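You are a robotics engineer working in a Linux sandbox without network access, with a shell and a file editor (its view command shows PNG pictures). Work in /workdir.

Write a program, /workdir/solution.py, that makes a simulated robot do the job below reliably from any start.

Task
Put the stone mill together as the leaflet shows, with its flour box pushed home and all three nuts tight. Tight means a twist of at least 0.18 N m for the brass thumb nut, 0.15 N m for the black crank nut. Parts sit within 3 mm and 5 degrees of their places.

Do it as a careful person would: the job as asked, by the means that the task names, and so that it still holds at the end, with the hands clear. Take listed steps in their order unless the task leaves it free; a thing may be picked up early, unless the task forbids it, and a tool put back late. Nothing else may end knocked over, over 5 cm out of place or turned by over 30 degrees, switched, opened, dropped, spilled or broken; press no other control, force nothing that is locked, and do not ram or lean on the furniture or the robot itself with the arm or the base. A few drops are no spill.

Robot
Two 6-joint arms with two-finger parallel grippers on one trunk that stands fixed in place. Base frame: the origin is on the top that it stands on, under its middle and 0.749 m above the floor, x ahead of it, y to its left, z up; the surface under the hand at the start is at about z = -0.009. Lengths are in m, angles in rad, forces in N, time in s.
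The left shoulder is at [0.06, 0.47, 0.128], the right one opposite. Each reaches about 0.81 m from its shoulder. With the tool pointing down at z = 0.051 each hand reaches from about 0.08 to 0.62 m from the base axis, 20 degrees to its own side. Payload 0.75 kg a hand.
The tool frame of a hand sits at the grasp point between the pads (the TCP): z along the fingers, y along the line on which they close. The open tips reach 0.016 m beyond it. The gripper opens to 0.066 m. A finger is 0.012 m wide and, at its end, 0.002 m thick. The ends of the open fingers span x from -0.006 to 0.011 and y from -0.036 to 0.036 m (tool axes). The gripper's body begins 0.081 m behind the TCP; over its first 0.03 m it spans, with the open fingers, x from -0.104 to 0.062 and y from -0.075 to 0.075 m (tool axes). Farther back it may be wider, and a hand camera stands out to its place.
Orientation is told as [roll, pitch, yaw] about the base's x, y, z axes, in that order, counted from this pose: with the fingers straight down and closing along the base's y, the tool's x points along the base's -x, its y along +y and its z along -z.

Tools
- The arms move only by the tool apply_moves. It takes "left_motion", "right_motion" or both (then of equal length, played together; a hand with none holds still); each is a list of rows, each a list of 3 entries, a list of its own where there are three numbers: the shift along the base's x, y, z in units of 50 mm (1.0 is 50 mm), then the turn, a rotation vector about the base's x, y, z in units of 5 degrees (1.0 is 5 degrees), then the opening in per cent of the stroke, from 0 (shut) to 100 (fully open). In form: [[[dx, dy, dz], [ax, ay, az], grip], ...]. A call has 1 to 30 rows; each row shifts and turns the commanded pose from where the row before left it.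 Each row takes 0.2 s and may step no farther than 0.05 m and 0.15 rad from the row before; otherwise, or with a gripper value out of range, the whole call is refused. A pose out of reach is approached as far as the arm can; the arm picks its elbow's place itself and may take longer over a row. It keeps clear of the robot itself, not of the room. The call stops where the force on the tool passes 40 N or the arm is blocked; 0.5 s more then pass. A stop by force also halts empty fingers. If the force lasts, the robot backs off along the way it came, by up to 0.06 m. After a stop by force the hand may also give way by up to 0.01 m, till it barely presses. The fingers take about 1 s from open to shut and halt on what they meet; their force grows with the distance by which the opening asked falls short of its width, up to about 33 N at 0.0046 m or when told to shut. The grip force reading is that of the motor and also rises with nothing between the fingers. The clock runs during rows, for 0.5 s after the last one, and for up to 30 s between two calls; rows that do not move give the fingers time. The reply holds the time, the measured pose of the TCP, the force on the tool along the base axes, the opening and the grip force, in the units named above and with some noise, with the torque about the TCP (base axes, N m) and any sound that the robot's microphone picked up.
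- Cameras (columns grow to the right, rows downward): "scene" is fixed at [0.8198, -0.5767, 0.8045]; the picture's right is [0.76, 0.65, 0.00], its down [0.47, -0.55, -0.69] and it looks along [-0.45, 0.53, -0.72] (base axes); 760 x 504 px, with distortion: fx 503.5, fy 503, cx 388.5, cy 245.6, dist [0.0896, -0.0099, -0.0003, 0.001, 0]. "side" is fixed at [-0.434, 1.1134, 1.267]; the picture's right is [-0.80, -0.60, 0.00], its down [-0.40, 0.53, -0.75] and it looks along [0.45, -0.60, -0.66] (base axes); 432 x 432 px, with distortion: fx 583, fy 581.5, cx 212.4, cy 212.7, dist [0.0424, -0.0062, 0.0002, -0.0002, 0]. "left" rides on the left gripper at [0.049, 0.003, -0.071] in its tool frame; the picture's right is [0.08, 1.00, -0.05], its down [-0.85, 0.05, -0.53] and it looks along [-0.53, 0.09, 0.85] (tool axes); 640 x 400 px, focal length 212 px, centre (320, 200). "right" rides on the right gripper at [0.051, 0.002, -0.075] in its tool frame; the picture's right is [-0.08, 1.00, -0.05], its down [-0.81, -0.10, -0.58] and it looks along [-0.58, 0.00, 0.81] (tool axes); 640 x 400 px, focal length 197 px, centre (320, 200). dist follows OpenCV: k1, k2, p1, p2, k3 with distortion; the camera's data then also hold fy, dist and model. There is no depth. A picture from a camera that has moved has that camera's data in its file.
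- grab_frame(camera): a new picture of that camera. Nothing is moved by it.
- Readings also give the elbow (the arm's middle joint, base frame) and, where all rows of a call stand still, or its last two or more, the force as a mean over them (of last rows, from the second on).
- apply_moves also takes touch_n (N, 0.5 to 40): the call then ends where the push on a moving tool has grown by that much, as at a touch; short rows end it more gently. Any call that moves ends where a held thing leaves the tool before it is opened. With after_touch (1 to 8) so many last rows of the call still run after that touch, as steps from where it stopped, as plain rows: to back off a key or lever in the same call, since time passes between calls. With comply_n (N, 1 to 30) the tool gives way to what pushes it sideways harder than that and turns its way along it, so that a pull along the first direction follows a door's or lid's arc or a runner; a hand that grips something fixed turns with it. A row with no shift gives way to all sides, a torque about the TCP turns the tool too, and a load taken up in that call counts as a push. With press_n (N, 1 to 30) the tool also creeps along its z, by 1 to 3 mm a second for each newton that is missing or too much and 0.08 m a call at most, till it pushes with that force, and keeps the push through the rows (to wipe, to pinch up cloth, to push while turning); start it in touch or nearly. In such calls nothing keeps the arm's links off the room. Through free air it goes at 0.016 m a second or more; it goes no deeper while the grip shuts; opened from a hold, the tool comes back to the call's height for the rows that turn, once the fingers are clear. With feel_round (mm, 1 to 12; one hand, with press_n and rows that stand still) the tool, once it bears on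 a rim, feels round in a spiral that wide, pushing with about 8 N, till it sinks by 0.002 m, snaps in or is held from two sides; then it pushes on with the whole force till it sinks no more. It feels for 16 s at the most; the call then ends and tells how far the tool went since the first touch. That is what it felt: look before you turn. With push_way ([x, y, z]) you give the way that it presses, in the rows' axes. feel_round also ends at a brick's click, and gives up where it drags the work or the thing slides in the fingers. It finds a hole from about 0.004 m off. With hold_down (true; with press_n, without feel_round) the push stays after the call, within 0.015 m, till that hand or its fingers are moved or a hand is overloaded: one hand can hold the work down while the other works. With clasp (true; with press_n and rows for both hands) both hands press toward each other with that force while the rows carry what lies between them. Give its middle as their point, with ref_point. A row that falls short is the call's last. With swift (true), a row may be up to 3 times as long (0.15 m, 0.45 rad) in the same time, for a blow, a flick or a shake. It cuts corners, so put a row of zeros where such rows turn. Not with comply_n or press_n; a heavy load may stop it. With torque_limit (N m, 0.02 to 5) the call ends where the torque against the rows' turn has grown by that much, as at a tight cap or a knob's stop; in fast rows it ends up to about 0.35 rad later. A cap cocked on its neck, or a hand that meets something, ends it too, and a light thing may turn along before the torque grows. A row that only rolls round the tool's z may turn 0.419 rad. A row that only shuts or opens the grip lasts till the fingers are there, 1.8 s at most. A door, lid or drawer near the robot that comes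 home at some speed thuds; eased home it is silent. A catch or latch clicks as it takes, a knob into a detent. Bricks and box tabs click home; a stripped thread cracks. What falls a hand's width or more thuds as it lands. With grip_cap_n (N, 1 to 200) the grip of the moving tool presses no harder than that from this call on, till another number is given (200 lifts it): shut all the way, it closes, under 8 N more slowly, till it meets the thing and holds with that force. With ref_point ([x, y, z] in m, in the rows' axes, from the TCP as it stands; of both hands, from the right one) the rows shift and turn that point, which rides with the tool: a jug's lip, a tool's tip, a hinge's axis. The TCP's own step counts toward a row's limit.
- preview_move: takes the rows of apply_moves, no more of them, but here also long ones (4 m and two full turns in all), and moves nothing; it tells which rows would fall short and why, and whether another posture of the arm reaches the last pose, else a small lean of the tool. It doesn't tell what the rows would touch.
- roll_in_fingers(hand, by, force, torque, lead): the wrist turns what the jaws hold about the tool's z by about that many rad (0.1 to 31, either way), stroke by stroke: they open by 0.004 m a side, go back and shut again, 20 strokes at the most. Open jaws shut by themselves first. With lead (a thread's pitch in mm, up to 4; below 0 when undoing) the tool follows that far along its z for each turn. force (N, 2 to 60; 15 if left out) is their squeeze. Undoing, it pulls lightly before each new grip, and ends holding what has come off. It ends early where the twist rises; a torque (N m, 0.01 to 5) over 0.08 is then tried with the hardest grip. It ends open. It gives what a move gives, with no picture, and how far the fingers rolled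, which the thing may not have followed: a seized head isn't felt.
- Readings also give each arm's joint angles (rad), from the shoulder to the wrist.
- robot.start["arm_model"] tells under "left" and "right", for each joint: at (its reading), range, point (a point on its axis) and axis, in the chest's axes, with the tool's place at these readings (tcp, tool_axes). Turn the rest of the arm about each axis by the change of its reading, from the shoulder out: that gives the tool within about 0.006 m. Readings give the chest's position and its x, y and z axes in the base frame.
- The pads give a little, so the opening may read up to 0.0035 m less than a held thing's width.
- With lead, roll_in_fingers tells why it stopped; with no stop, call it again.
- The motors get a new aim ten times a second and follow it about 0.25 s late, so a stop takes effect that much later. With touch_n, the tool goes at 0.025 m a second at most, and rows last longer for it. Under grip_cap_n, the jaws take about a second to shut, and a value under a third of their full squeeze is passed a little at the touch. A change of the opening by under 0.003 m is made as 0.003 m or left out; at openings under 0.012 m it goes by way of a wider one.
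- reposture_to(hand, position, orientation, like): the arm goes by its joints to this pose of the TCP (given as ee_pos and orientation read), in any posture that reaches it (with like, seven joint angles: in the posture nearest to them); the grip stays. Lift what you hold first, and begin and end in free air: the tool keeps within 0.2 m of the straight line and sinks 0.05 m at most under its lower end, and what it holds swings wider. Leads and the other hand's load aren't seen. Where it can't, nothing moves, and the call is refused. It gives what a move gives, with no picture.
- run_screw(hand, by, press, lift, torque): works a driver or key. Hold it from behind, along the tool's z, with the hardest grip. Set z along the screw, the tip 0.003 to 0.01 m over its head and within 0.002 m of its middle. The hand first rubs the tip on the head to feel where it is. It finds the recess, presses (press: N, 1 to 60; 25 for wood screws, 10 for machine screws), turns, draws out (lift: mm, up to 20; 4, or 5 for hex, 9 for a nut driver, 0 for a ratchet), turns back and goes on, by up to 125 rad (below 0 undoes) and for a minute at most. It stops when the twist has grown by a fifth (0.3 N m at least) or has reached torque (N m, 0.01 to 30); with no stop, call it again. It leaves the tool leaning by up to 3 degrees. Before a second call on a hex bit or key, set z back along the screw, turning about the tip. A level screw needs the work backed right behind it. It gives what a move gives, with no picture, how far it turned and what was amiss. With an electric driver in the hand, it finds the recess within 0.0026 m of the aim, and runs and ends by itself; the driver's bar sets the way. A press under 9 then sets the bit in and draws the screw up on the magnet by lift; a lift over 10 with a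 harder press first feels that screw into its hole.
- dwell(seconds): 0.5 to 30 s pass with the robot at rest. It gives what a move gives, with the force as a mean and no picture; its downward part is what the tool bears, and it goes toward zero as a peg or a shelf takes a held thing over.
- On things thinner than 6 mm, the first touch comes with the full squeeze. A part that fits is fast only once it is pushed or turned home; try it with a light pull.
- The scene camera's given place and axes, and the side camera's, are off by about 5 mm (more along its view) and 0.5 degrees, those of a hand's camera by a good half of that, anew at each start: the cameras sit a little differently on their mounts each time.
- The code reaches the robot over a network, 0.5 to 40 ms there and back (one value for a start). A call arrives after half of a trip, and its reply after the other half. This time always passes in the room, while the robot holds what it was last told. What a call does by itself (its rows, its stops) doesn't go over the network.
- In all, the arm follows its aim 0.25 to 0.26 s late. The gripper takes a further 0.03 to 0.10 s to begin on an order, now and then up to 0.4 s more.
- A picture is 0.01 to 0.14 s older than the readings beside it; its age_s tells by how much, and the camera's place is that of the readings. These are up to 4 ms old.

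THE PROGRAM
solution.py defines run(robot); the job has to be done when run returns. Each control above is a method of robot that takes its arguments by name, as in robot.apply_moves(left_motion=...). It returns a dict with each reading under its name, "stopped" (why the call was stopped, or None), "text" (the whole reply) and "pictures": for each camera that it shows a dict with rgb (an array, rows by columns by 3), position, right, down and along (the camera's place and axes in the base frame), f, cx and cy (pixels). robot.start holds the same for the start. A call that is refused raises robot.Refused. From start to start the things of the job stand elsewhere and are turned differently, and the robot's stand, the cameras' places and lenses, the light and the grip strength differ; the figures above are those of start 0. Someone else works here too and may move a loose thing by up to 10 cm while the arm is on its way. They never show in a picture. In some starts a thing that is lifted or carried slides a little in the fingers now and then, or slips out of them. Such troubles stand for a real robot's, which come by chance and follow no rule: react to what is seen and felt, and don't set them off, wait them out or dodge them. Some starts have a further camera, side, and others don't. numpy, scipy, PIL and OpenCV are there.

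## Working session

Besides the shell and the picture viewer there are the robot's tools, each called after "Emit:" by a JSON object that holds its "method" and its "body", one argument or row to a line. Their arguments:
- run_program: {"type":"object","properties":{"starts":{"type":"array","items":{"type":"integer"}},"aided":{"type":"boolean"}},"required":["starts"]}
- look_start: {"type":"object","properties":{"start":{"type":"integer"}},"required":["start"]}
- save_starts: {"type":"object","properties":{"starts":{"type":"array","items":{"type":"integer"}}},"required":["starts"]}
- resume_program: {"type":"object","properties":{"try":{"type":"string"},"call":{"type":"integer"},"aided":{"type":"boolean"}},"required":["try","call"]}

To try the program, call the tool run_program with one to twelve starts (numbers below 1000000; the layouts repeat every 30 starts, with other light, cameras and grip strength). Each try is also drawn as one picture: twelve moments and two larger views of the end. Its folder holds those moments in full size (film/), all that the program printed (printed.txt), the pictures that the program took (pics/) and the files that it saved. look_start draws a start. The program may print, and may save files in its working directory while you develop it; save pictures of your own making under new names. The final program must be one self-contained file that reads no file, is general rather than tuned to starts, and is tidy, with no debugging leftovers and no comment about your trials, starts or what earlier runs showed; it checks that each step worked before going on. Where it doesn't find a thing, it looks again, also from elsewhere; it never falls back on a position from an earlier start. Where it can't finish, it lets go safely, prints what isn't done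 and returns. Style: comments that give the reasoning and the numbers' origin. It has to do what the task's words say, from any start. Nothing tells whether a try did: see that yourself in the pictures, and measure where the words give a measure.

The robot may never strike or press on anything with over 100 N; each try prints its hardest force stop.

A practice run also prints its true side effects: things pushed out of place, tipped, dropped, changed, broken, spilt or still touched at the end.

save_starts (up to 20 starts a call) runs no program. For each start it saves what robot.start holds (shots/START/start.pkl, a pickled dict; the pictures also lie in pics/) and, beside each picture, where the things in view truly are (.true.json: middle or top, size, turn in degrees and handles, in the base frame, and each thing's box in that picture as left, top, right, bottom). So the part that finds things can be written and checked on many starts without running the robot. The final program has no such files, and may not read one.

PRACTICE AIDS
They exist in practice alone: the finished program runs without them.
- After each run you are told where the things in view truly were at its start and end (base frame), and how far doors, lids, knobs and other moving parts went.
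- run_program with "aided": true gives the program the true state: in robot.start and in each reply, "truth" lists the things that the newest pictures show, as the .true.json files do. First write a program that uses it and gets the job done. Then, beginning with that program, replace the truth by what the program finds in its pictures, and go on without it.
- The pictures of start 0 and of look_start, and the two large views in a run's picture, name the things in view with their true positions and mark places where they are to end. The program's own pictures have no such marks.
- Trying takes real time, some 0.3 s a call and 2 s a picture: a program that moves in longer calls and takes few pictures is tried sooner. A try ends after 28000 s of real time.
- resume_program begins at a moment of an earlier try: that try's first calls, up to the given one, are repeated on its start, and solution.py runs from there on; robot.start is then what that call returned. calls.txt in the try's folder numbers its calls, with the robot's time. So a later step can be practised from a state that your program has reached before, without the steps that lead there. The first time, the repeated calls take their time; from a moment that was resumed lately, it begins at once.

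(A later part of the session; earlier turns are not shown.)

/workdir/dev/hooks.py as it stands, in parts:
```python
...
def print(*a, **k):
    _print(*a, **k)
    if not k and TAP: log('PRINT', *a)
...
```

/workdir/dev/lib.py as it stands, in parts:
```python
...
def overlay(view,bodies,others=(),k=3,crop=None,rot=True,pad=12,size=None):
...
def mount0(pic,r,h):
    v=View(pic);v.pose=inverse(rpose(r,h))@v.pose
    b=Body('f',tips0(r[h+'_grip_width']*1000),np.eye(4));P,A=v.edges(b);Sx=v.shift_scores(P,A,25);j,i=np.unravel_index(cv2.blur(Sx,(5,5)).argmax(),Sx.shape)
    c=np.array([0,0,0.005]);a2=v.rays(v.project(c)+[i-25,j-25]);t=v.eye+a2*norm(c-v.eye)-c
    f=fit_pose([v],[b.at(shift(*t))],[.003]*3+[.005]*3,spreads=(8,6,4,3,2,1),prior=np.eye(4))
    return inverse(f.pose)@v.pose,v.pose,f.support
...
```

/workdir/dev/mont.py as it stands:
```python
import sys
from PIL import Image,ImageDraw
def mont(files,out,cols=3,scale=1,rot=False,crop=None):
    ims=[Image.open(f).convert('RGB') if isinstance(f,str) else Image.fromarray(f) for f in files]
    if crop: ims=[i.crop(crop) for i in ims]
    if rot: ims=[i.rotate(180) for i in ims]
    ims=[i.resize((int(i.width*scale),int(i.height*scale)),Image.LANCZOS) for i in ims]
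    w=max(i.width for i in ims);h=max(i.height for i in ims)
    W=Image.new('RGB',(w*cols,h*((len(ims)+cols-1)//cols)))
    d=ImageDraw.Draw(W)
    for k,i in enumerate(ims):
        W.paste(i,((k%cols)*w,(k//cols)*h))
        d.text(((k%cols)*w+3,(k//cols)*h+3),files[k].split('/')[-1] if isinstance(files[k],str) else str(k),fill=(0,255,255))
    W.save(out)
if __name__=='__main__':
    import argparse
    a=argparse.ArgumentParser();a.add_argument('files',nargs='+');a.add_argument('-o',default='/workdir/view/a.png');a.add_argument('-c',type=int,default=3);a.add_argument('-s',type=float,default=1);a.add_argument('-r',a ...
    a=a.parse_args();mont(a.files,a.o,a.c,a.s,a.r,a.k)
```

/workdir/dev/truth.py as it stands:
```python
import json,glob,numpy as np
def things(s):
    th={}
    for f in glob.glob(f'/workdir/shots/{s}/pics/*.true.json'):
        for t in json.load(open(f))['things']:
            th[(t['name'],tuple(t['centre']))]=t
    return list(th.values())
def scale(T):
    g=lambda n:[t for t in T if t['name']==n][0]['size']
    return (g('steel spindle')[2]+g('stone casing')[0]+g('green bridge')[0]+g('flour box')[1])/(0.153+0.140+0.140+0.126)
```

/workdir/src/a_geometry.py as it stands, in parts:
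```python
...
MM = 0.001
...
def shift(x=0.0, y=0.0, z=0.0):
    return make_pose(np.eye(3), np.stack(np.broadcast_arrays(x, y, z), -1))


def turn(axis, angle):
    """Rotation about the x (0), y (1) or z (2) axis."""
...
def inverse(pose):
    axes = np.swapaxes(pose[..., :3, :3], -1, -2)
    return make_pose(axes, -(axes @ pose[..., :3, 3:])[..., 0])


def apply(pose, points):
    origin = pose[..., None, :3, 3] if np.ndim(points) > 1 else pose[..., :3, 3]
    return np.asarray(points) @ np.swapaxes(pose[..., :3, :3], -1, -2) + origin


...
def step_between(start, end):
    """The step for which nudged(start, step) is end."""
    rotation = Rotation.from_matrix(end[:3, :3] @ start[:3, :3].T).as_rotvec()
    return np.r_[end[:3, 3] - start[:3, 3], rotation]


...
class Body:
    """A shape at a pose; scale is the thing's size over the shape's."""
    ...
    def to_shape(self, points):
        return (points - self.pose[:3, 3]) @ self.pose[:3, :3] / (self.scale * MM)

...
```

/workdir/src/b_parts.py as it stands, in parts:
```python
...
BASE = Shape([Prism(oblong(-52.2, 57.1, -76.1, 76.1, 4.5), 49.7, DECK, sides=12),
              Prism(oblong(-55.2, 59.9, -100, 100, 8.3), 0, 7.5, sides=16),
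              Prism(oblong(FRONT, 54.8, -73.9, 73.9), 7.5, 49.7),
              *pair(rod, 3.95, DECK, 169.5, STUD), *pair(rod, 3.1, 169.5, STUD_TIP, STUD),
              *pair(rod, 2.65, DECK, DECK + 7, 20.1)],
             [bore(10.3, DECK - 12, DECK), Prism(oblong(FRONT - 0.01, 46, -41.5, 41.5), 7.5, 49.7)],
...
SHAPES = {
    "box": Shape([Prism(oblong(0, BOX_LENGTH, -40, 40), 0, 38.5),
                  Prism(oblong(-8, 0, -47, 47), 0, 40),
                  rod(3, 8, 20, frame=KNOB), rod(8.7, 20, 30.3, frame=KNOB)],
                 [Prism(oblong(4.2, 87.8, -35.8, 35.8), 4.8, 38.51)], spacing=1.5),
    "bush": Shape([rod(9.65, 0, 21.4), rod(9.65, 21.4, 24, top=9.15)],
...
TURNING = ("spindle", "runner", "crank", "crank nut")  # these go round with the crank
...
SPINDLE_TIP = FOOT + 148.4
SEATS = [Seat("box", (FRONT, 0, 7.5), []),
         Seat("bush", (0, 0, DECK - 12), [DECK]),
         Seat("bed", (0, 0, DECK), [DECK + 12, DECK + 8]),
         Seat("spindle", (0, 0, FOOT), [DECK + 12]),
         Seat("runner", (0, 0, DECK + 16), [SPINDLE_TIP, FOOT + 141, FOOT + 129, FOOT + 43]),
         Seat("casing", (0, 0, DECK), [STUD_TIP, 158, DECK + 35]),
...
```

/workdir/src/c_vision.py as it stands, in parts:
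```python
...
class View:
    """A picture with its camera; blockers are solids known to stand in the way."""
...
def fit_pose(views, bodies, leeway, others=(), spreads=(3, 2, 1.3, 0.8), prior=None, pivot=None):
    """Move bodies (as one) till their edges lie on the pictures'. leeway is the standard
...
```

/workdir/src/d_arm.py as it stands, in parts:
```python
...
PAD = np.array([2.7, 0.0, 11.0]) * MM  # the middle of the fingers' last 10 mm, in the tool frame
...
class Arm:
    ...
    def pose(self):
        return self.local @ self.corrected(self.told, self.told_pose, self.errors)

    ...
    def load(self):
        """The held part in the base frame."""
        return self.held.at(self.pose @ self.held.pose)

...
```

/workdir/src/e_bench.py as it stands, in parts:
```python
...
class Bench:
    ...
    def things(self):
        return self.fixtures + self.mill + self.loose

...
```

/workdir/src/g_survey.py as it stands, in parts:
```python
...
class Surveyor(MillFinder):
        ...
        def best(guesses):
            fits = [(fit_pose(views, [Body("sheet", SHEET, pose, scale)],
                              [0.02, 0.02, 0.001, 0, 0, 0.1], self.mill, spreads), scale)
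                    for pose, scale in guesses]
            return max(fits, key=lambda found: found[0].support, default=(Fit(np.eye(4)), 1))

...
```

View /workdir/view/a.png

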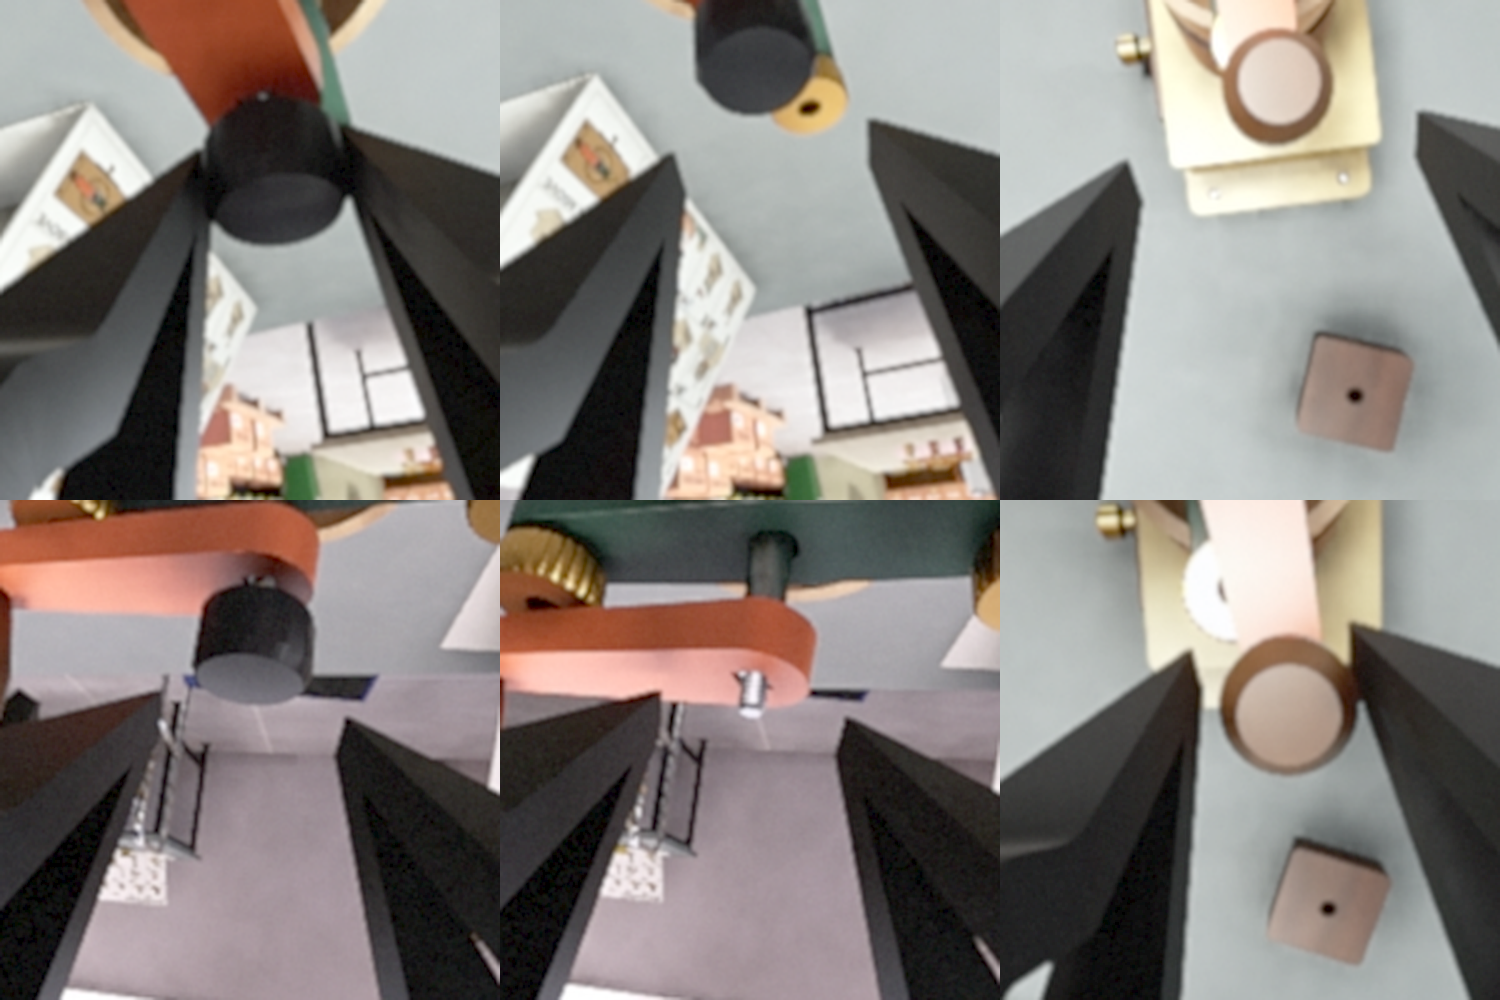

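```bash
cd /workdir && cat src/i_hands.py; grep -n "nut" src/b_parts.py
```

```text
# ======================================================================================
# Taking, carrying and setting down
# ======================================================================================

class Hands(Planner):
    """Parts may be moved by someone else and may slip, so each is looked at just before it is
    taken, and again in the fingers."""

    def turned_to_holes(self, stone, views, others):
        """A stone is speckled all over, but its two small holes are evenly dark."""
        angles = np.arange(0, 360, 3) * DEG
        radius = abs(stone.shape.holes[1].middle[1])
        spots = np.c_[outline(disc(1.8, 0, radius), 8), np.full(8, stone.shape.high[2] - 0.5)]
        points = stone.to_world(apply(turn(2, angles), spots)).reshape(-1, 3)
        darkness = 0
        for view in views:
            bright = view.sample(view.project(points)).mean(1).reshape(-1, 8)
            bright = bright.mean(1) + bright.std(1)
            shown = view.shows(points, others).reshape(-1, 8).all(1)
            darkness += (shown * (1 - bright / np.median(bright))).reshape(2, -1).sum(0)
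        return stone.at(stone.pose @ turn(2, angles[np.argmax(darkness)]))

    def spot(self, part, views, reach):
        """Measure a part from close by, within reach of where it should be; None if it isn't
        there. A part that lies flat on the table is kept level."""
        others, guesses = self.others(part), [part.pose]
        yaws = (np.arange(0, 90, 15) * DEG if part.name == "spindle" and lean(part.pose) < 0.5
                else np.linspace(-8, 8, 5) * reach)
        found = search(views, part, spun(part, yaws), reach, others=others)
        guesses += [pose for _, pose in found[:4]]
        if part.name in STONES:  # their speckles mislead that search
            guesses += [*shift(*combinations(*[np.linspace(-0.5, 0.5, 5) * reach] * 2)) @ part.pose]
        flat = abs(np.sin(2 * lean(part.pose))) < 0.05 and part.pose[2, 3] < self.table + 0.03
        tilt = 0.003 if flat and part.name != "spindle" else 0.03
        leeway = [0.005, 0.005, 0.002, tilt, tilt, 0.1]
        fits = [fit_pose(views, [part.at(guess)], leeway, others) for guess in guesses]
        fit = max(fits, key=lambda fit: fit.support + 0.02 * (fit is fits[0]))
        if part.name in STONES and reach > 0.005:
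            fit = fit_pose(views, [self.turned_to_holes(part.at(fit.pose), views, others)], leeway,
                           others, (2, 1.3, 0.8))
        if fit.support > (0.4 if reach > 0.005 else 0.25):
            part.pose = fit.pose
            return fit

    def look_at(self, arm, point, count=2):
        """Close pictures of a point, from well apart."""
        self.park(self.other(arm))
        joints, distance, dip, bearing, _ = self.lookouts(arm, point, (0.13, 0.15, 0.18, 0.23),
                                                          (20, 35, 50, 70), range(-90, 91, 30), 10)
        views, costs = [], 15 * distance + np.abs(dip - 35 * DEG)
        for _ in range(count):
            chosen = self.go_to_best(arm, joints, costs + 0.3 * norm(joints - arm.joints))
            costs = costs + 2 * np.cos(bearing - bearing[chosen]) ** 2
            views.append(self.look(arm))
        return views

    def tell_way_up(self, part, views):
        """Measure a part that may have toppled, or may lean on something; False if it isn't
        there. Each edge that a guess foretells speaks for it if it is seen, and else against it."""
        def weigh(pose):
            seen = count = 0
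            for view in views:
                part.pose = pose
                edges = len(view.edges(part, self.others(part))[0])
                seen += edges * (self.spot(part, [view], 0.004) or Fit(pose)).support
                count += edges
            return seen - 0.33 * count, seen / (count + 20), pose

        def lying(middle, turns, reach):
            poses = [shift(*middle[:2], self.table) @ laid_down(part.name, part.scale, axes).pose
                     for axes in make_pose(turns[:, :3, :3], np.zeros(3))]
            return [pose for _, pose in search(views, part, poses, reach, 0.002, self.others(part))]

        def propped(pose):
            for step in (14 * DEG, 7 * DEG, 3.5 * DEG):
                x, y, z = combinations(*[[0, -step, step]] * 3)
                turns = turn(0, x) @ turn(1, y) @ turn(2, z) @ pose
                pose = lying(part.at(pose).middle, turns, 0.008)[0]
            return pose

        def around(axes):
            level = abs(axes[2, 2]) > 0.99
            yaws = np.radians(range(0, 360 // LOOKS[part.name] ** level - 9, 10))
            return lying(part.middle, turn(2, yaws) @ axes, max(part.radius / 2, 0.015))

        guesses = [around(model.pose) for model in ways_to_lie(part.name, part.scale)]
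        halfway = [around(turn(1, tilt * DEG)) for tilt in (45, 135) if LOOKS[part.name] == 24]
        found = [weigh(pose) for poses in guesses for pose in poses[:6]]
        if max(found, key=lambda item: item[0])[1] < 0.55:
            found += [weigh(propped(pose)) for poses in guesses + halfway for pose in poses[:2]]
        _, support, part.pose = max(found, key=lambda item: item[0])
        return support > 0.45

    def track_down(self, name, last):
        """Search the table in widening circles round the place where a part was last, and in the
        end all over again, in case it was moved meanwhile. The likeliest patches get a close
        look, unless the part is plain to see and can't topple."""
        def doubt(part):
            return 0.04 * sum(norm(place - part.middle) < 0.02 for place in self.mirages)

        def confirmed(part):
            arm = self.nearest(part.middle)
            return self.tell_way_up(part, self.look_at(arm, part.middle, 3))

        first, tried = [], []
        for radius, least, views in ((0.15, 0.06, first), (0.35, 0.02, first), (2, 0.004, first),
                                     (2, 0.004, [])):
            self.survey(views, 2.5, least, last, radius)
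            layers = self.carve(views)
            found = [(score - doubt(part), patch, part) for model in ways_to_lie(name, self.scale)
                     for score, patch, part
                     in self.guesses(model, layers, views, slice(6), last, radius + 0.05)]
            for score, patch, part in sorted(found, key=lambda item: -item[0] - item[1])[:6]:
                known = any(norm((part.middle - place)[:2]) < 0.025 for place in tried)
                if known or score + patch < 0.8:
                    continue
                self.loose.append(part)
                tried.append(part.middle)
                with contextlib.suppress(Trouble):  # a place that can't be looked at is left out
                    if (score > LIKELY + 0.04 and name not in TOPPLED) or confirmed(part):
                        return
                self.loose.remove(part)
        raise Stuck(f"the {name} is nowhere to be seen")

    def reach_for(self, part, plan, opening, measured=False):
        """Come down on a part, looking twice on the way: at the part, or at the mill if the
        part has just been measured there."""
        arm, expected = plan.arm, part.pose
        self.park(self.other(arm))
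        arm.local = np.eye(4)
        self.travel(arm, arm.solve(shift(*self.lift_way(part)) @ part.pose @ plan.grasp), opening)
        for reach, height in ((0.015, 0.022), (0.003, 0.016)):
            if measured:
                self.sight(arm)
            elif not self.spot(part, [self.look(arm)], reach):
                raise Moved(part)
            part.pose = most_like(expected, alike(part.name, part.pose))
            # The plan's room for fingers and joints covers no more than 15 mm or 0.2 rad.
            if norm(step_between(expected, part.pose) / ([0.015] * 3 + [0.2] * 3)) > 1:
                raise Trouble(f"seen from close by, the {part.name} needs another hold")
            arm.settle(shift(z=height) @ part.pose @ plan.grasp, 0.002 if reach > 0.005 else 0.0012)
        arm.settle(shift(z=0.003) @ part.pose @ plan.grasp, 0.002, 0.03)
        arm.settle(part.pose @ plan.grasp, 0.0012, 0.02)

    def drag(self, part, plan):
        """Draw a part over the table; it has to be found anew afterward."""
        arm = plan.arm
        self.reach_for(part, plan, 0)
        way = plan.goal[:3, 3] - part.pose[:3, 3]
        arm.move(shift(*way[:2], -0.001) @ arm.pose, 0.03, touching=True)
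        arm.move(shift(z=0.04) @ arm.pose, 0.05)
        part.pose = plan.goal
        raise Moved(part, "had to be dragged into reach")

    def grip(self, part, plan, measured=False):
        """Shut the fingers on a part; the opening tells whether they have got it."""
        arm = plan.arm
        self.reach_for(part, plan, plan.width + TAKE_SPARE, measured)
        arm.set_opening(0)
        amiss = abs(arm.opening + PAD_GIVE - plan.width)
        if amiss > 0.003 + 0.03 * plan.width or arm.opening < PAD_GIVE:
            arm.set_opening(plan.width + TAKE_SPARE)
            raise Moved(part)
        # The pads have pushed the part into their middle and square to themselves.
        slip = step_between(np.eye(4), inverse(arm.pose) @ part.pose @ plan.grasp)
        self.loose.remove(part)
        arm.held = part.at(nudged(np.eye(4), slip * [1, 0, 1, 0, 1, 0]) @ inverse(plan.grasp))

    def take(self, part, plan):
        arm = plan.arm
        self.grip(part, plan)
        arm.move(shift(*self.lift_way(part)) @ arm.pose, 0.06)
        self.check_hold(arm, self.look(arm))

    def check_hold(self, arm, view):
        """Measure how the part lies between the pads: it can slide and turn in their plane. The
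        greater a slip and the fewer the edges in sight, the more clearly it has to show."""
        held, to_tool = arm.held, arm.mount @ inverse(view.pose)
        own = View(view.picture, arm.mount, [view.blockers[0].at(np.eye(4))]
                   + [body.at(to_tool @ body.pose) for body in self.mill])
        points, along = own.edges(held, gap=3)
        if len(points) < 22:
            return Fit(held.pose)
        most = 9 if held.name == "crank nut" else 45  # its black, round outline suits any tilt
        x, z, tilt = combinations(range(-5, 6), range(-8, 9), np.arange(-most, most + 1, 1.5))
        slips = shift(x * MM + PAD[0], 0, z * MM + PAD[2]) @ turn(1, tilt * DEG) @ shift(*-PAD)
        scores = np.hstack([own.move_scores(points, along, few)
                            for few in np.array_split(slips, 20)])
        size = norm(np.c_[x, z, tilt])
        fits = [fit_pose([own], [held.at(slips[np.argmax(scores - doubt * size)] @ held.pose)],
                         [0.002, 0.0005, 0.001, 0.02, 0.025, 0.02], pivot=PAD)
                for doubt in (1, 0.005, 0.001)]
        fit = max(fits, key=lambda fit: fit.support - fits.index(fit) * (0.02 + 1 / len(points)))
        held.pose = fit.pose
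        return fit

    def sight(self, arm):
        """One picture shows both the mill and the held part."""
        view = self.look(arm)
        carried = [arm.load] if arm.held else []
        correction = self.anchor(view, carried)
        if correction is not None:
            arm.local = correction @ arm.local
        if arm.held:
            self.check_hold(arm, view)
        return view

    def let_go(self, arm, way=0.04 * UP):
        """Open the fingers a little and draw them up; the part counts as loose again."""
        part = arm.load
        arm.set_opening(arm.opening + PAD_GIVE + DROP_SPARE)
        arm.held = None
        self.loose.append(part)
        arm.move(shift(*way) @ arm.pose, 0.06)
        return part

    def set_down(self, arm, goal):
        self.travel(arm, arm.solve(shift(z=0.04) @ goal @ inverse(arm.held.pose)))
        self.check_hold(arm, self.look(arm))
        for height, speed in ((0.007, 0.05), (0, 0.015)):
            arm.move(shift(z=height) @ goal @ inverse(arm.held.pose), speed, touching=not height)
        self.let_go(arm).pose = goal
60:    "thumb nut": Shape([rod(13, 3.5, 15.1, top=12.8), rod(8.7, 0, 3.5)], [bore(4.15, 0, 15.1)]),
65:    "crank nut": Shape([rod(12.45, 3.5, 15.3), rod(12.45, 15.3, 18.5, top=10.9), rod(7.6, 0, 3.5)],
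71:         "block": 4, "bush": 24, "hopper": 24, "pillar": 24, "thumb nut": 24, "crank nut": 24}
73:MATERIALS = {"pillar": 1, "crank nut": 1, "bridge": 2, "bed": 3, "runner": 3, "spindle": 3}
75:TURNING = ("spindle", "runner", "crank", "crank nut")  # these go round with the crank
78:TOPPLED = {"bush": [SIDE, HEAD], "thumb nut": [SIDE, HEAD], "crank nut": [SIDE, HEAD],
124:    "thumb nut": [Hold((0, 0, 10), 26)],
126:    "crank nut": [Hold((0, 0, 11), 25)],
136:        self.screwed = name.endswith("nut")
151:         *(Seat("thumb nut", (0, y, DECK + 98), [STUD_TIP]) for y in (-STUD, STUD)),
153:         Seat("crank nut", (0, 0, FOOT + 141), [SPINDLE_TIP])]
```

```bash
cd /workdir && grep -H "nut" runs/02[5-9]*/printed.txt runs/03[0-7]*/printed.txt | grep "At the .*nut" | grep -v "another hold" | sed 's/runs.//; s/.printed.txt//' | cut -c1-140 | head -50; ls runs | cut -c1-3 | uniq -c | tail -16 | tr '\n' ' '; ls *.md dev/*.md 2>/dev/null; sed -n 128,156p src/b_parts.py
```

```text
029_start199:At the thumb nut: the thumb nut isn't where it was.
029_start199:At the thumb nut: the thumb nut isn't where it was.
029_start199:At the thumb nut: the thumb nut isn't where it was.
029_start199:At the thumb nut: the thumb nut isn't where it was.
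029_start199:At the thumb nut: the thumb nut isn't where it was.
029_start199:At the thumb nut: the thumb nut isn't where it was.
029_start199:At the thumb nut: the thumb nut isn't where it was.
029_start199:At the thumb nut: the thumb nut isn't where it was.
029_start199:At the thumb nut: the thumb nut isn't where it was.
029_start199:At the thumb nut: the thumb nut isn't where it was.
029_start199:At the thumb nut: the thumb nut isn't where it was.
029_start199:At the thumb nut: the thumb nut isn't where it was.
030_start219:At the thumb nut: the thumb nut isn't where it was.
030_start219:At the thumb nut: the thumb nut slipped out of the fingers.
030_start219:At the thumb nut: the thumb nut lies otherwise than planned.
030_start219:At the crank nut: the crank nut slipped out of the fingers.
030_start222:At the thumb nut: the thumb nut isn't where it was.
030_start222:At the thumb nut: the thumb nut isn't where it was.
030_start222:At the thumb nut: the thumb nut isn't where it was.
030_start222:At the thumb nut: the thumb nut isn't where it was.
030_start222:At the thumb nut: the thumb nut lies otherwise than planned.
030_start224:At the thumb nut: the thumb nut slipped out of the fingers.
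030_start224:At the thumb nut: the thumb nut isn't where it was.
030_start224:At the thumb nut: the thumb nut isn't where it was.
030_start224:At the thumb nut: the thumb nut isn't where it was.
030_start224:At the thumb nut: the thumb nut isn't where it was.
030_start226:At the thumb nut: the thumb nut slipped out of the fingers.
030_start226:At the crank nut: the crank nut slipped out of the fingers.
031_start240:At the crank nut: the right arm doesn't reach there.
031_start240:At the crank nut: the right arm doesn't reach there.
031_start240:At the crank nut: the right arm doesn't reach there.
031_start240:At the crank nut: the right arm doesn't reach there.
031_start240:At the crank nut: the right arm doesn't reach there.
031_start240:At the crank nut: the right arm doesn't reach there.
031_start240:At the crank nut: the right arm doesn't reach there.
031_start240:At the crank nut: the right arm doesn't reach there.
031_start240:At the crank nut: the right arm doesn't reach there.
031_start240:At the crank nut: the right arm doesn't reach there.
031_start240:At the crank nut: the right arm doesn't reach there.
031_start240:At the crank nut: the right arm doesn't reach there.
031_start259:At the thumb nut: the thumb nut isn't where it was.
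031_start259:At the thumb nut: the thumb nut isn't where it was.
031_start259:At the thumb nut: the thumb nut isn't where it was.
031_start259:At the thumb nut: the thumb nut isn't where it was.
031_start259:At the thumb nut: the thumb nut isn't where it was.
031_start259:At the thumb nut: the thumb nut isn't where it was.
031_start259:At the thumb nut: the thumb nut isn't where it was.
031_start259:At the thumb nut: the thumb nut isn't where it was.
031_start259:At the thumb nut: the thumb nut isn't where it was.
031_start259:At the thumb nut: the thumb nut isn't where it was.
     12 023       1 024       1 025       1 026      12 027       4 028      12 029      12 030      12 031      12 032      12 033       1 034       1 035      12 036      12 037       1 039 

class Seat:
    """A part's place in the mill's frame. Its gates are the heights at which its foot meets
    something that it has to slide over or into; those above the studs are on the spindle."""

    def __init__(self, name, place, gates, yaw=0.0):
        self.name, self.place, self.gates, self.yaw = name, place, gates, yaw
        self.screwed = name.endswith("nut")
        self.rest = gates[0] if self.screwed else place[2]  # where it comes to lie by itself


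FOOT = 56.5  # of the spindle
SPINDLE_TIP = FOOT + 148.4
SEATS = [Seat("box", (FRONT, 0, 7.5), []),
         Seat("bush", (0, 0, DECK - 12), [DECK]),
         Seat("bed", (0, 0, DECK), [DECK + 12, DECK + 8]),
         Seat("spindle", (0, 0, FOOT), [DECK + 12]),
         Seat("runner", (0, 0, DECK + 16), [SPINDLE_TIP, FOOT + 141, FOOT + 129, FOOT + 43]),
         Seat("casing", (0, 0, DECK), [STUD_TIP, 158, DECK + 35]),
         Seat("hopper", (0, 0, DECK + 36.5), [DECK + 44]),
         *(Seat("pillar", (0, y, DECK + 44), [STUD_TIP]) for y in (-STUD, STUD)),
         Seat("bridge", (0, 0, DECK + 88), [SPINDLE_TIP, FOOT + 141, FOOT + 129, STUD_TIP]),
         *(Seat("thumb nut", (0, y, DECK + 98), [STUD_TIP]) for y in (-STUD, STUD)),
         Seat("crank", (0, 0, FOOT + 129), [SPINDLE_TIP, FOOT + 141], -np.pi / 2),
         Seat("crank nut", (0, 0, FOOT + 141), [SPINDLE_TIP])]
BOX_SEAT, CRANK_SEAT = SEATS[0], SEATS[-2]
LANE = Shape([Prism(oblong(FRONT - 150, FRONT, -58, 58), 0, 60)], spacing=100)
```

```bash
cd /workdir && cat dev/hooks.py | cut -c1-220 | head -120; cat dev/lib.py | cut -c1-200
```

```text
# ---------------------------------------------------------------- dev only
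import pickle, sys, time, traceback
np.set_printoptions(precision=2, suppress=True, linewidth=220)
class Tap:
    def __init__(s, robot, n=0):
        s.t0 = time.time(); s.r = robot; s.start = robot.start; s.Refused = robot.Refused; s.n = n; s.t = 0; s.truth = {}; s.last = []
        s.f = open('out.log', 'w'); s.views = []; s.moves = []; s.take(robot.start); s.texts = open('texts.log', 'w')
    def take(s, r):
        s.t = r.get('t', s.t)
        if r.get('truth') and r.get('pictures'):
            s.last = r['truth']
            for t in r['truth']:
                s.truth[(t['name'], tuple(t['centre']))] = t
    def __getattr__(s, k):
        def call(**kw):
            s.n += 1
            if time.time() - s.t0 > LIMIT: raise RuntimeError('out of real time')
            try: r = getattr(s.r, k)(**kw)
            except s.Refused as e: log('   REFUSED', k, e); raise
            s.take(r)
            L = [l for l in r.get('text', '').split('\n') if l and not l.startswith(('left_', 'right_', 'chest', 't:', 'left joints', 'right joints'))]
            if k != 'grab_frame': print(s.n, k, {a: (len(b) if a.endswith('motion') else b) for a, b in kw.items()}, L, file=s.texts)
            if r.get('stopped'): log('   STOP', k, r['stopped'])
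            for l in L:
                if 'out of reach' in l: log('   REACH', l[-90:])
                if 'sound' in l.lower() or 'heard' in l.lower(): log('   SOUND', l)
            return r
        return call
TAP = None; DRY = False; LIMIT = 1e9
def log(*a):
    if TAP is None: print(*a)
    else: print('[%d %.0fs]' % (TAP.n, TAP.t), *a, file=TAP.f, flush=True)
def wrap_method(cls, name):
    def deco(fn):
        old = getattr(cls, name)
        setattr(cls, name, lambda self, *a, **k: fn(old, self, *a, **k))
    return deco
def brief(b): return None if b is None else (b.name, b.pose.copy(), b.scale)
@wrap_method(Bench, 'look')
def _(old, self, arm):
    v = old(self, arm); v.n = TAP.n
    TAP.views.append(dict(n=TAP.n, side=arm.side, pose=v.pose.copy(), tool=arm.pose, told=arm.told, told_pose=arm.told_pose, opening=arm.opening, mount=arm.mount, other=(self.other(arm).joints, self.other(arm).opening),
                          mill=[brief(b) for b in self.mill], loose=[brief(b) for b in self.loose], held={a.side: brief(a.held) for a in self.arms}, truth=TAP.last, scale=self.scale))
    return v
@wrap_method(Arm, 'follow')
def _(old, self, path, *a, **k):
    q0, l0 = self.joints, self.lead.copy()
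    r = old(self, path, *a, **k)
    TAP.moves.append(dict(n=TAP.n, side=self.side, q0=q0, l0=l0, path=np.array(path), q1=self.joints, l1=self.lead.copy(), k=k, ok=r, held=self.held and self.held.name, F=self.reply[self.side + '_wrist_force'], T=self.re
    return r
def dev_run(robot, fn, n=0):
    global TAP
    TAP = Tap(robot, n); t = time.process_time()
    try: fn(TAP)
    except Exception:
        log(traceback.format_exc()); print('CRASH', traceback.format_exc()[-300:])
    log('cpu', time.process_time() - t)
    pickle.dump((TAP.views, TAP.moves), open('log.pkl', 'wb')); TAP.texts.close()
def overlay(view,bodies,others=(),k=3,crop=None,rot=True,pad=12,size=None):
    P=[view.project(view.edges(b,[*others,*[o for o in bodies if o is not b]])[0]) for b in bodies]
    if crop=='auto':
        A=np.vstack(P)
        if len(A)==0: A=np.array([[0,0],view.size])
        c=(A.min(0)+A.max(0))/2;h=min((A.max(0)-A.min(0)).max()/2+pad,199)
        c=np.clip(c,h,view.size-h);crop=(int(c[0]-h),int(c[1]-h),int(c[0]-h)+int(2*h),int(c[1]-h)+int(2*h))
    if crop is None: crop=(0,0,*view.size)
    im=view.picture['rgb'].astype(np.float32)[crop[1]:crop[3],crop[0]:crop[2]]
    if size: k=size/max(im.shape[:2])
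    im=cv2.resize(im,None,fx=k,fy=k,interpolation=cv2.INTER_CUBIC).clip(0,255)
    im=(255*(im/255)**0.8).astype(np.uint8)
    for i,p in enumerate(P):
        for u in (p-crop[:2]+0.5)*k-0.5: cv2.circle(im,(int(round(u[0]*8)),int(round(u[1]*8))),6,[(0,255,0),(255,0,255),(0,255,255),(255,255,0)][i%4],-1,cv2.LINE_AA,3)
    return np.ascontiguousarray(im[::-1,::-1]) if rot and view.size[0]==640 else im
TN={'flour box':'box','brass bush':'bush','grey bed stone':'bed','steel spindle':'spindle','beige runner stone':'runner','stone casing':'casing','wooden hopper':'hopper','black pillar':'pillar','green bridge':'bridge','o
def true_bodies(T,sc):
    out=[]
    for t in T:
        P=shift(*t['centre'][:2],t['foot_top_z'][0])@turn(2,t['yaw']*DEG)
        if t['name']=='leaflet': out.append(Body('leaflet',LEAFLET,P,t['size'][0]/.420))
        elif t['name'] in TN:
            n=TN[t['name']];S=SHAPES[n]
            if n in('casing','bridge','box','bed'):P=P@turn(2,np.pi/2)
            out.append(Body(n,S,P@shift(*(-S.middle[:2]*sc*MM)),sc))
    return out

import os
from PIL import Image
def note(view, bodies, tag='', others=()):
    if TAP is None or DRY: return
    os.makedirs('ov', exist_ok=True)
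    Image.fromarray(overlay(view, bodies, others, crop='auto', size=480, pad=25)).save('ov/%04d%s.jpg' % (getattr(view, 'n', TAP.n), tag), quality=90)
def mm(step): return np.r_[step[:3] * 1000, step[3:] / DEG].round(1)
def true_now(name): return [(t['centre'], t['yaw'], t['tilt'], t['foot_top_z']) for t in TAP.last if TN.get(t['name']) == name]
class Pk(pickle.Pickler):
    def persistent_id(s, o):
        if o is TAP: return 'tap'
        if isinstance(o, Seat): return SEATS.index(o)
        if isinstance(o, type) and globals().get(o.__name__) is o: return o.__name__
        if isinstance(o, Shape):
            for k, v in {**globals(), **SHAPES}.items():
                if v is o: return k
class Up(pickle.Unpickler):
    def persistent_load(s, k): return TAP if k == 'tap' else SEATS[k] if isinstance(k, int) else {**globals(), **SHAPES}[k]
def save_state(J, tag):
    if DRY: return
    with open('state_%d.pkl' % TAP.n, 'wb') as f: Pk(f).dump(J.__dict__)
    pickle.dump((TAP.views, TAP.moves), open('log.pkl', 'wb'))
def load_state(cls, path):
    J = cls.__new__(cls); J.__dict__.update(Up(open(path, 'rb')).load()); TAP.n = int(path.split('_')[-1][:-4])
    for a in J.arms: a.read(TAP.start)
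    TAP.start = pickle.load(open('/workdir/shots/%d/start.pkl' % (int(path.split('start')[1].split('/')[0]) % 30), 'rb'))
    return J
def in_mill(J, P): return np.r_[J.mill[0].to_shape(P[:3, 3]), step_between(np.eye(4), inverse(J.mill[0].pose @ turn(2, heading(inverse(J.mill[0].pose) @ P))) @ P)[3:5] / DEG, heading(inverse(J.mill[0].pose) @ P) / DEG].r
def true_in_mill(J, name):
    return [(J.mill[0].to_shape(np.r_[c[:2], z[0]]).round(1).tolist(), round(y - heading(J.mill[0].pose) / DEG), t) for c, y, t, z in true_now(name) if norm(c[:2] - J.mill[0].pose[:2, 3]) < .12]
def after(cls, name, before=None):
    """log after a method, whatever way it ends; a fault in the logging must not end the run"""
import glob,sys,pickle,time
sys.path.insert(0,'/workdir/dev')
for _f in sorted(glob.glob('/workdir/src/*.py')): exec(compile(open(_f).read(),_f,'exec'))
from mont import mont
import truth
np.set_printoptions(precision=2,suppress=True,linewidth=220)
def overlay(view,bodies,others=(),k=3,crop=None,rot=True,pad=12,size=None):
    P=[view.project(view.edges(b,[*others,*[o for o in bodies if o is not b]])[0]) for b in bodies]
    if crop=='auto':
        A=np.vstack(P)
        if len(A)==0: A=np.array([[0,0],view.size])
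        c=(A.min(0)+A.max(0))/2;h=min((A.max(0)-A.min(0)).max()/2+pad,199)
        c=np.clip(c,h,view.size-h);crop=(int(c[0]-h),int(c[1]-h),int(c[0]-h)+int(2*h),int(c[1]-h)+int(2*h))
    if crop is None: crop=(0,0,*view.size)
    im=view.picture['rgb'].astype(np.float32)[crop[1]:crop[3],crop[0]:crop[2]]
    if size: k=size/max(im.shape[:2])
    im=cv2.resize(im,None,fx=k,fy=k,interpolation=cv2.INTER_CUBIC).clip(0,255)
    im=(255*(im/255)**0.8).astype(np.uint8)
    for i,p in enumerate(P):
        for u in (p-crop[:2]+0.5)*k-0.5: cv2.circle(im,(int(round(u[0]*8)),int(round(u[1]*8))),6,[(0,255,0),(255,0,255),(0,255,255),(255,255,0)][i%4],-1,cv2.LINE_AA,3)
    return np.ascontiguousarray(im[::-1,::-1]) if rot and view.size[0]==640 else im
from scipy.spatial import cKDTree
R0=np.diag([-1.,1,-1])
def rpose(r,h): return make_pose(Rotation.from_euler('xyz',r[h+'_orientation']).as_matrix()@R0,r[h+'_ee_pos'])
def coarse(v,b,reach=40,rolls=(-4,-2,0,2,4),zooms=(0.94,0.97,1,1.03,1.06)):
    best=(-1,b.pose)
    ax=unit(b.middle-v.eye)
    for r in rolls:
        for z in zooms:
            P=shift(*v.eye)@nudged(np.eye(4),np.r_[(z-1)*(b.middle-v.eye),ax*r*DEG])@shift(*-v.eye)@b.pose
            for re in (reach,8):
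                pts,al=v.edges(b.at(P),gap=5)
                if len(pts)<8: s=-1;break
                S=v.shift_scores(pts,al,re);j,i=np.unravel_index(S.argmax(),S.shape);s=S.max()
                c=pts.mean(0);a=unit(c-v.eye);a2=v.rays(v.project(c)+[i-re,j-re])
                P=shift(*v.eye)@nudged(np.eye(4),np.r_[0,0,0,np.cross(a,a2)])@shift(*-v.eye)@P
            if s>best[0]: best=(s,P)
    return best
def fitdims(fn,D,free,obs,spreads=(3,2,1.5,1,1),sig=3.0,verbose=True):
    """obs: list of dict(views,pose,prior,leeway,scale); fn(D)->Shape"""
    D=dict(D)
    for sp in spreads:
        S=fn(D);pert=[]
        feat=lambda P,T:np.c_[P,3*unit(T)]
        for k in free:
            S2=fn({**D,k:D[k]+0.02});pert.append((S2,cKDTree(feat(S2.points,S2.tangents))))
        fn(D)
        n=len(free);H=np.eye(n)/sig**2;g=np.zeros(n);sup=[];keep=[]
        for o in obs:
            b=Body('x',S,o['pose'],o.get('scale',1))
            f=fit_pose(o['views'],[b],o['leeway'],spreads=(sp,),prior=o['prior'],others=o.get('others',()));o['pose']=f.pose;b=b.at(f.pose);sup.append(f.support);o['fit']=f
            J=[];W=[];Rr=[]
            for v in o['views']:
                P,A=v.edges(b,o.get('others',()))
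                if len(P)<3: continue
                m,w,sl=match_edges(v,P,A,sp);Pl=b.to_shape(P);Al=A@b.pose[:3,:3]
                cols=[]
                for S2,T in pert:
                    i=T.query(feat(Pl,Al))[1];d=S2.points[i]-Pl;t2=unit(S2.tangents[i]);d-=t2*np.sum(d*t2,1)[:,None]
                    d[norm(d)>0.06]=0
                    cols.append(np.sum(sl*(d@b.pose[:3,:3].T*b.scale*MM),1)/0.02)
                J.append(np.c_[np.array(cols).T,sl,np.cross(P-b.pose[:3,3],sl)]);W.append(w);Rr.append(m)
            if not J: continue
            J=np.vstack(J);W=np.concatenate(W)/2.25;Rr=np.concatenate(Rr)
            A=(J.T*W)@J;bb=(J.T*W)@Rr;K=np.diag(1/np.maximum(o['leeway'],1e-6)**2)
            A[n:,n:]+=K;bb[n:]+=K@step_between(o['pose'],o['prior'])
            X=np.linalg.solve(A[n:,n:],np.c_[A[n:,:n],bb[n:]]);H+=A[:n,:n]-A[:n,n:]@X[:,:n];g+=bb[:n]-A[:n,n:]@X[:,n];keep.append((o,X))
        dx=np.linalg.solve(H,g)
        for o,X in keep:o['pose']=nudged(o['pose'],X[:,n]-X[:,:n]@dx)
        for k,x in zip(free,dx):D[k]=float(D[k]+x)
    if verbose:
        print('support',np.round(np.mean(sup),3),np.round(np.min(sup),3))
        print(', '.join(f'{k}={D[k]:.2f}({s:.2f})' for k,s in zip(free,np.sqrt(np.diag(np.linalg.inv(H))))))
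    return D
def fingers0(w=66,m=1.5):
    P=[]
    for s in(-1,1):
        yy=lambda a,b:sorted((s*a,s*b))
        P.append(Prism(oblong(-30-m,24+m,*yy(w/2+7.4-m,w/2+37+m)),-64,16+m,top=oblong(-2.2-m,7.6+m,*yy(w/2-m,w/2+1.5+m))))
    return Shape(P,[],50)
def tips0(w=66):
    P=[]
    for s in(-1,1):
        yy=lambda a,b:sorted((s*a,s*b))
        P.append(Prism(oblong(-19.9,17.75,*yy(w/2+4.74,w/2+24.4)),-35,16,top=oblong(-2.23,7.61,*yy(w/2,w/2+1.53))))
    S=Shape(P,[],0.5);k=S.points[:,2]>-20
    for a in('points','tangents','face_a','face_b','crease'):setattr(S,a,getattr(S,a)[k])
    S.crease[:]=False
    return S
def mount0(pic,r,h):
    v=View(pic);v.pose=inverse(rpose(r,h))@v.pose
    b=Body('f',tips0(r[h+'_grip_width']*1000),np.eye(4));P,A=v.edges(b);Sx=v.shift_scores(P,A,25);j,i=np.unravel_index(cv2.blur(Sx,(5,5)).argmax(),Sx.shape)
    c=np.array([0,0,0.005]);a2=v.rays(v.project(c)+[i-25,j-25]);t=v.eye+a2*norm(c-v.eye)-c
    f=fit_pose([v],[b.at(shift(*t))],[.003]*3+[.005]*3,spreads=(8,6,4,3,2,1),prior=np.eye(4))
    return inverse(f.pose)@v.pose,v.pose,f.support
import json
from PIL import Image
def load_pic(run,n,cam):
    calls=[int(l.split()[0]) for l in open(f'{run}/calls.txt') if 'grab' in l]
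    fs=sorted([x for x in glob.glob(f'{run}/pics/*.png') if '/000_' not in x],key=lambda x:int(x.split('/')[-1].split('_')[0]))
    f=fs[calls.index(n)-len(calls)];assert cam in f.split('/')[-1],(f,cam)
    p=json.load(open(f[:-3]+'json'));p['rgb']=np.array(Image.open(f).convert('RGB'));return p
class Fake:
    def __init__(s,n): s.start=pickle.load(open(f'/workdir/shots/{n%30}/start.pkl','rb'))
def set_arm(a,q,w=0.066):
    a.told=np.array(q,float);a.told_pose=a.forward(a.told);a.opening=w
TN={'flour box':'box','brass bush':'bush','grey bed stone':'bed','steel spindle':'spindle','beige runner stone':'runner','stone casing':'casing','wooden hopper':'hopper','black pillar':'pillar','green
def true_bodies(T,sc):
    out=[]
    for t in T:
        P=shift(*t['centre'][:2],t['foot_top_z'][0])@turn(2,t['yaw']*DEG)
        if t['name']=='leaflet': out.append(Body('leaflet',LEAFLET,P,t['size'][0]/.420))
        elif t['name'] in TN:
            n=TN[t['name']];S=SHAPES[n]
            if n in('casing','bridge','box','bed'):P=P@turn(2,np.pi/2)
            out.append(Body(n,S,P@shift(*(-S.middle[:2]*sc*MM)),sc))
    return out
def layout(cls,s):
    J=cls(Fake(s));T=truth.things(s);J.scale=truth.scale(T)*1.031;J.loose=true_bodies(T,J.scale);J.table=min(b.pose[2,3] for b in J.loose)
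    P=pickle.load(open('/workdir/dev/mills.pkl','rb'))[s];P=(P[0] if isinstance(P,(tuple,list)) else P).copy();P[2,3]=J.table
    h=[heading(b.pose)+np.pi/2 for b in J.loose if b.name=='leaflet']
    if np.cos(heading(P)-(h[0] if h else 0))<0 and s not in(20,):P=P@turn(2,np.pi)
    J.mill=[Body('base',BASE,P,J.scale)]
    for a in J.arms:set_arm(a,[0,-.55,1.7,0,1.7,0])
    return J
ALL={**SHAPES,'base':BASE,'leaflet':LEAFLET}
def body(b): return Body(b[0],ALL[b[0]],b[1],b[2])
def logged_view(r,v): return View(load_pic(r,v['n'],v['side']),v['pose'],[Body('g',gripper_shape(round(v['opening']*1000)),v['tool'])])
class Up(pickle.Unpickler):
    def persistent_load(s,k): return None if k=='tap' else SEATS[k] if isinstance(k,int) else {**globals(),**SHAPES}[k]
class Rec:
    """a recorded survey run"""
    def __init__(s,r,cls=None):
        s.r=r;s.views,_=pickle.load(open(r+'/log.pkl','rb'));s.extra=pickle.load(open(r+'/extra.pkl','rb'));s.n=int(r.split('start')[1])
        cls=cls or Surveyor;J=s.J=cls.__new__(cls);J.__dict__.update(Up(open(sorted(glob.glob(r+'/state_*.pkl'),key=lambda f:int(f.split('_')[-1][:-4]))[0],'rb')).load())
        s.truth=true_bodies(s.extra['truth'],J.scale)
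    def view(s,v,pose=None):
        V=logged_view(s.r,v);V.n=v['n']
        if pose is not None: V.blockers[0].pose=pose@inverse(V.pose)@V.blockers[0].pose;V.pose=pose
        o=s.J.arms[v['side']=='left'];sh,el,t=o.frames(v['other'][0])
        V.blockers+=[Body('g',gripper_shape(round(v['other'][1]*1000)),t),Body('f',LINK,el),Body('u',LINK,sh@turn(1,.2))]
        return V
    def survey(s):
        D={v['n']:v for v in s.views};return [s.view(D[n],P) for n,P in s.extra['views']]
    def fixed(s): return [View(load_pic(s.r,n,c)) for n,c in zip(s.extra['fixed'],('scene','side'))]
```

```bash
cd /workdir && grep -H "At the .*nut" runs/03[2-7]*/printed.txt | grep -v "another hold\|otherwise than" | sed 's/runs.//; s/.printed.txt//' | cut -c1-110 | uniq -c; grep -l "come off" runs/*/printed.txt; grep -h -A14 "===== crank nut" runs/036_start333/out.log | cut -c1-210
```

```text
      1 033_start303:At the crank nut: the crank nut doesn't go on.
      1 036_start338:At the box: the crank nut isn't where it was.
      1 036_start343:At the thumb nut: the thumb nut isn't where it was.
      1 036_start343:At the thumb nut: the thumb nut slipped out of the fingers.
      1 036_start355:At the thumb nut: the thumb nut slipped out of the fingers.
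      1 036_start357:At the thumb nut: the hopper has left its seat.
      1 037_start382:At the crank nut: the crank nut has come off.
runs/037_start382/printed.txt
[1016 2036s] ===== crank nut
[1016 2036s] REACH crank nut right cost 2.9 tilt -20 w 24 [ 265.   -254.     -6.42] -> [391.4  -38.05 180.65]
[1021 2047s]   spot crank nut sup 0.77 n 144 [ 0.1 -0.5  1.2  0.   0.   0.4] z 1.2 
[1022 2049s]   settle 1 [ 1.4  0.3  0.   0.1 -0.3 -0.2]
[1023 2049s]   spot crank nut sup 0.77 n 148 [ 0.2 -0.1 -0.1  0.   0.   0.9] z 1.1 
[1025 2050s]   settle 2 [-0.7 -0.3 -0.8  0.1  0.   0.2]
[1026 2052s]   settle 1 [-0.2  1.  -0.2 -0.1  0.1  0.3]
[1027 2052s]   settle 1 [-0.   0.4  0.2  0.1 -0.3 -0. ]
[1030 2055s]   hold sup 0.68 n 114 [-0.5  0.   0.9 -0.1 -0.2  0. ] w 22.9
[1034 2063s]   anchor [-0.2  0.   0.1  0.2 -0.1  0.2]
[1034 2063s]   hold sup 0.60 n 112 [-0.2  0.   0.4  0.   0.2  0. ] w 22.9
[1036 2065s]   anchor [ 0.1 -0.3 -0.2  0.1 -0.  -0.1]
[1036 2065s]   hold sup 0.62 n 113 [ 0. -0.  0. -0.  0.  0.] w 22.9
[1037 2066s]   settle 1 [-0.7 -0.1  0.  -0.1  0.1  0.1]
[1038 2072s]     to [  0.2 204.9] err [-2.  -1.1  0.2 -0.1  0.3  0. ] F [ 4.  8. -2.] 
```

```bash
cd /workdir && cat > dev/nut382.py <<'E'
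from lib import *
def pic(f):
    p=json.load(open(f+'.json'));p['rgb']=np.array(Image.open(f+'.png').convert('RGB'));return p
T=truth.things(22);sc=truth.scale(T)*1.031
B=shift(0.3458,-0.048,-0.008)@turn(2,-np.pi/2)
mill=[Body('base',BASE,B,sc)]+[Body(s.name,SHAPES[s.name],B@shift(*np.multiply(s.place,sc*MM))@turn(2,s.yaw),sc) for s in SEATS[:-2]]
st=pic('runs/037_start382/pics/000_left') if glob.glob('runs/037_start382/pics/000_left*') else None
print(sc, st and [k for k in st])
ims=[]
for f in('runs/037_start382/pics/1086_left','runs/039_start382/pics/1130_left'):
    p=pic(f);v=View(p)
    if '1130' in f:
        r=dict(left_ee_pos=[0.3419,-0.0422,0.2189],left_orientation=[-0.021,-0.673,-0.216],left_grip_width=0.038)
        M,M0,s=mount0(p,r,'left');print('mount',s,step_between(M0,M))
    firm=[b for b in mill if b.name not in TURNING];best=None
    for d in itertools.product([-.01,0,.01],repeat=3):
        v.pose=shift(*d)@View(p).pose
        for sp in((12,8,6,4),(4,2.5,1.5,.8)):
            fit=fit_pose([v],firm,[.01]*3+[.05]*3,spreads=sp);v.pose=B@inverse(fit.pose)@v.pose
        if best is None or fit.support>best[0]: best=fit.support,fit.count,v.pose.copy()
    v.pose=best[2];print(best[:2],step_between(View(p).pose,v.pose)*[1000,1000,1000,57,57,57])
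    ims.append(overlay(v,mill,k=1.3));globals()['V'+f[-9:-5]]=v.pose
for n in('1086','1130'):
    tool=globals()['V'+n]@inverse(M);print(n,'pad in mill',mill[0].to_shape(apply(tool,PAD)),'axes',(inverse(B)@tool)[:3,:3].T.round(2).tolist(),SPINDLE_TIP)
mont(ims,'view/a.png',2)
E
python dev/nut382.py
```

```text
1.0383774597495525 ['position', 'right', 'down', 'along', 'f', 'cx', 'cy', 'age_s', 'rgb']
(np.float64(0.26579573393646716), 657) [ -8.61 -20.73  -5.55   1.05  -5.01   6.3 ]
mount 0.9219378195133746 [-0.   -0.    0.01  0.    0.   -0.  ]
(np.float64(0.2647067774599408), 840) [ -1.47 -15.56  -1.41   0.17  -1.63   4.32]
1086 pad in mill [  1.95  -7.98 235.88] axes [[-0.11, -0.73, -0.68], [-0.99, 0.13, 0.03], [0.07, 0.67, -0.74]] 204.9
1130 pad in mill [  0.25  -3.92 211.4 ] axes [[-0.11, -0.75, -0.65], [-0.99, 0.15, -0.01], [0.1, 0.64, -0.76]] 204.9
```

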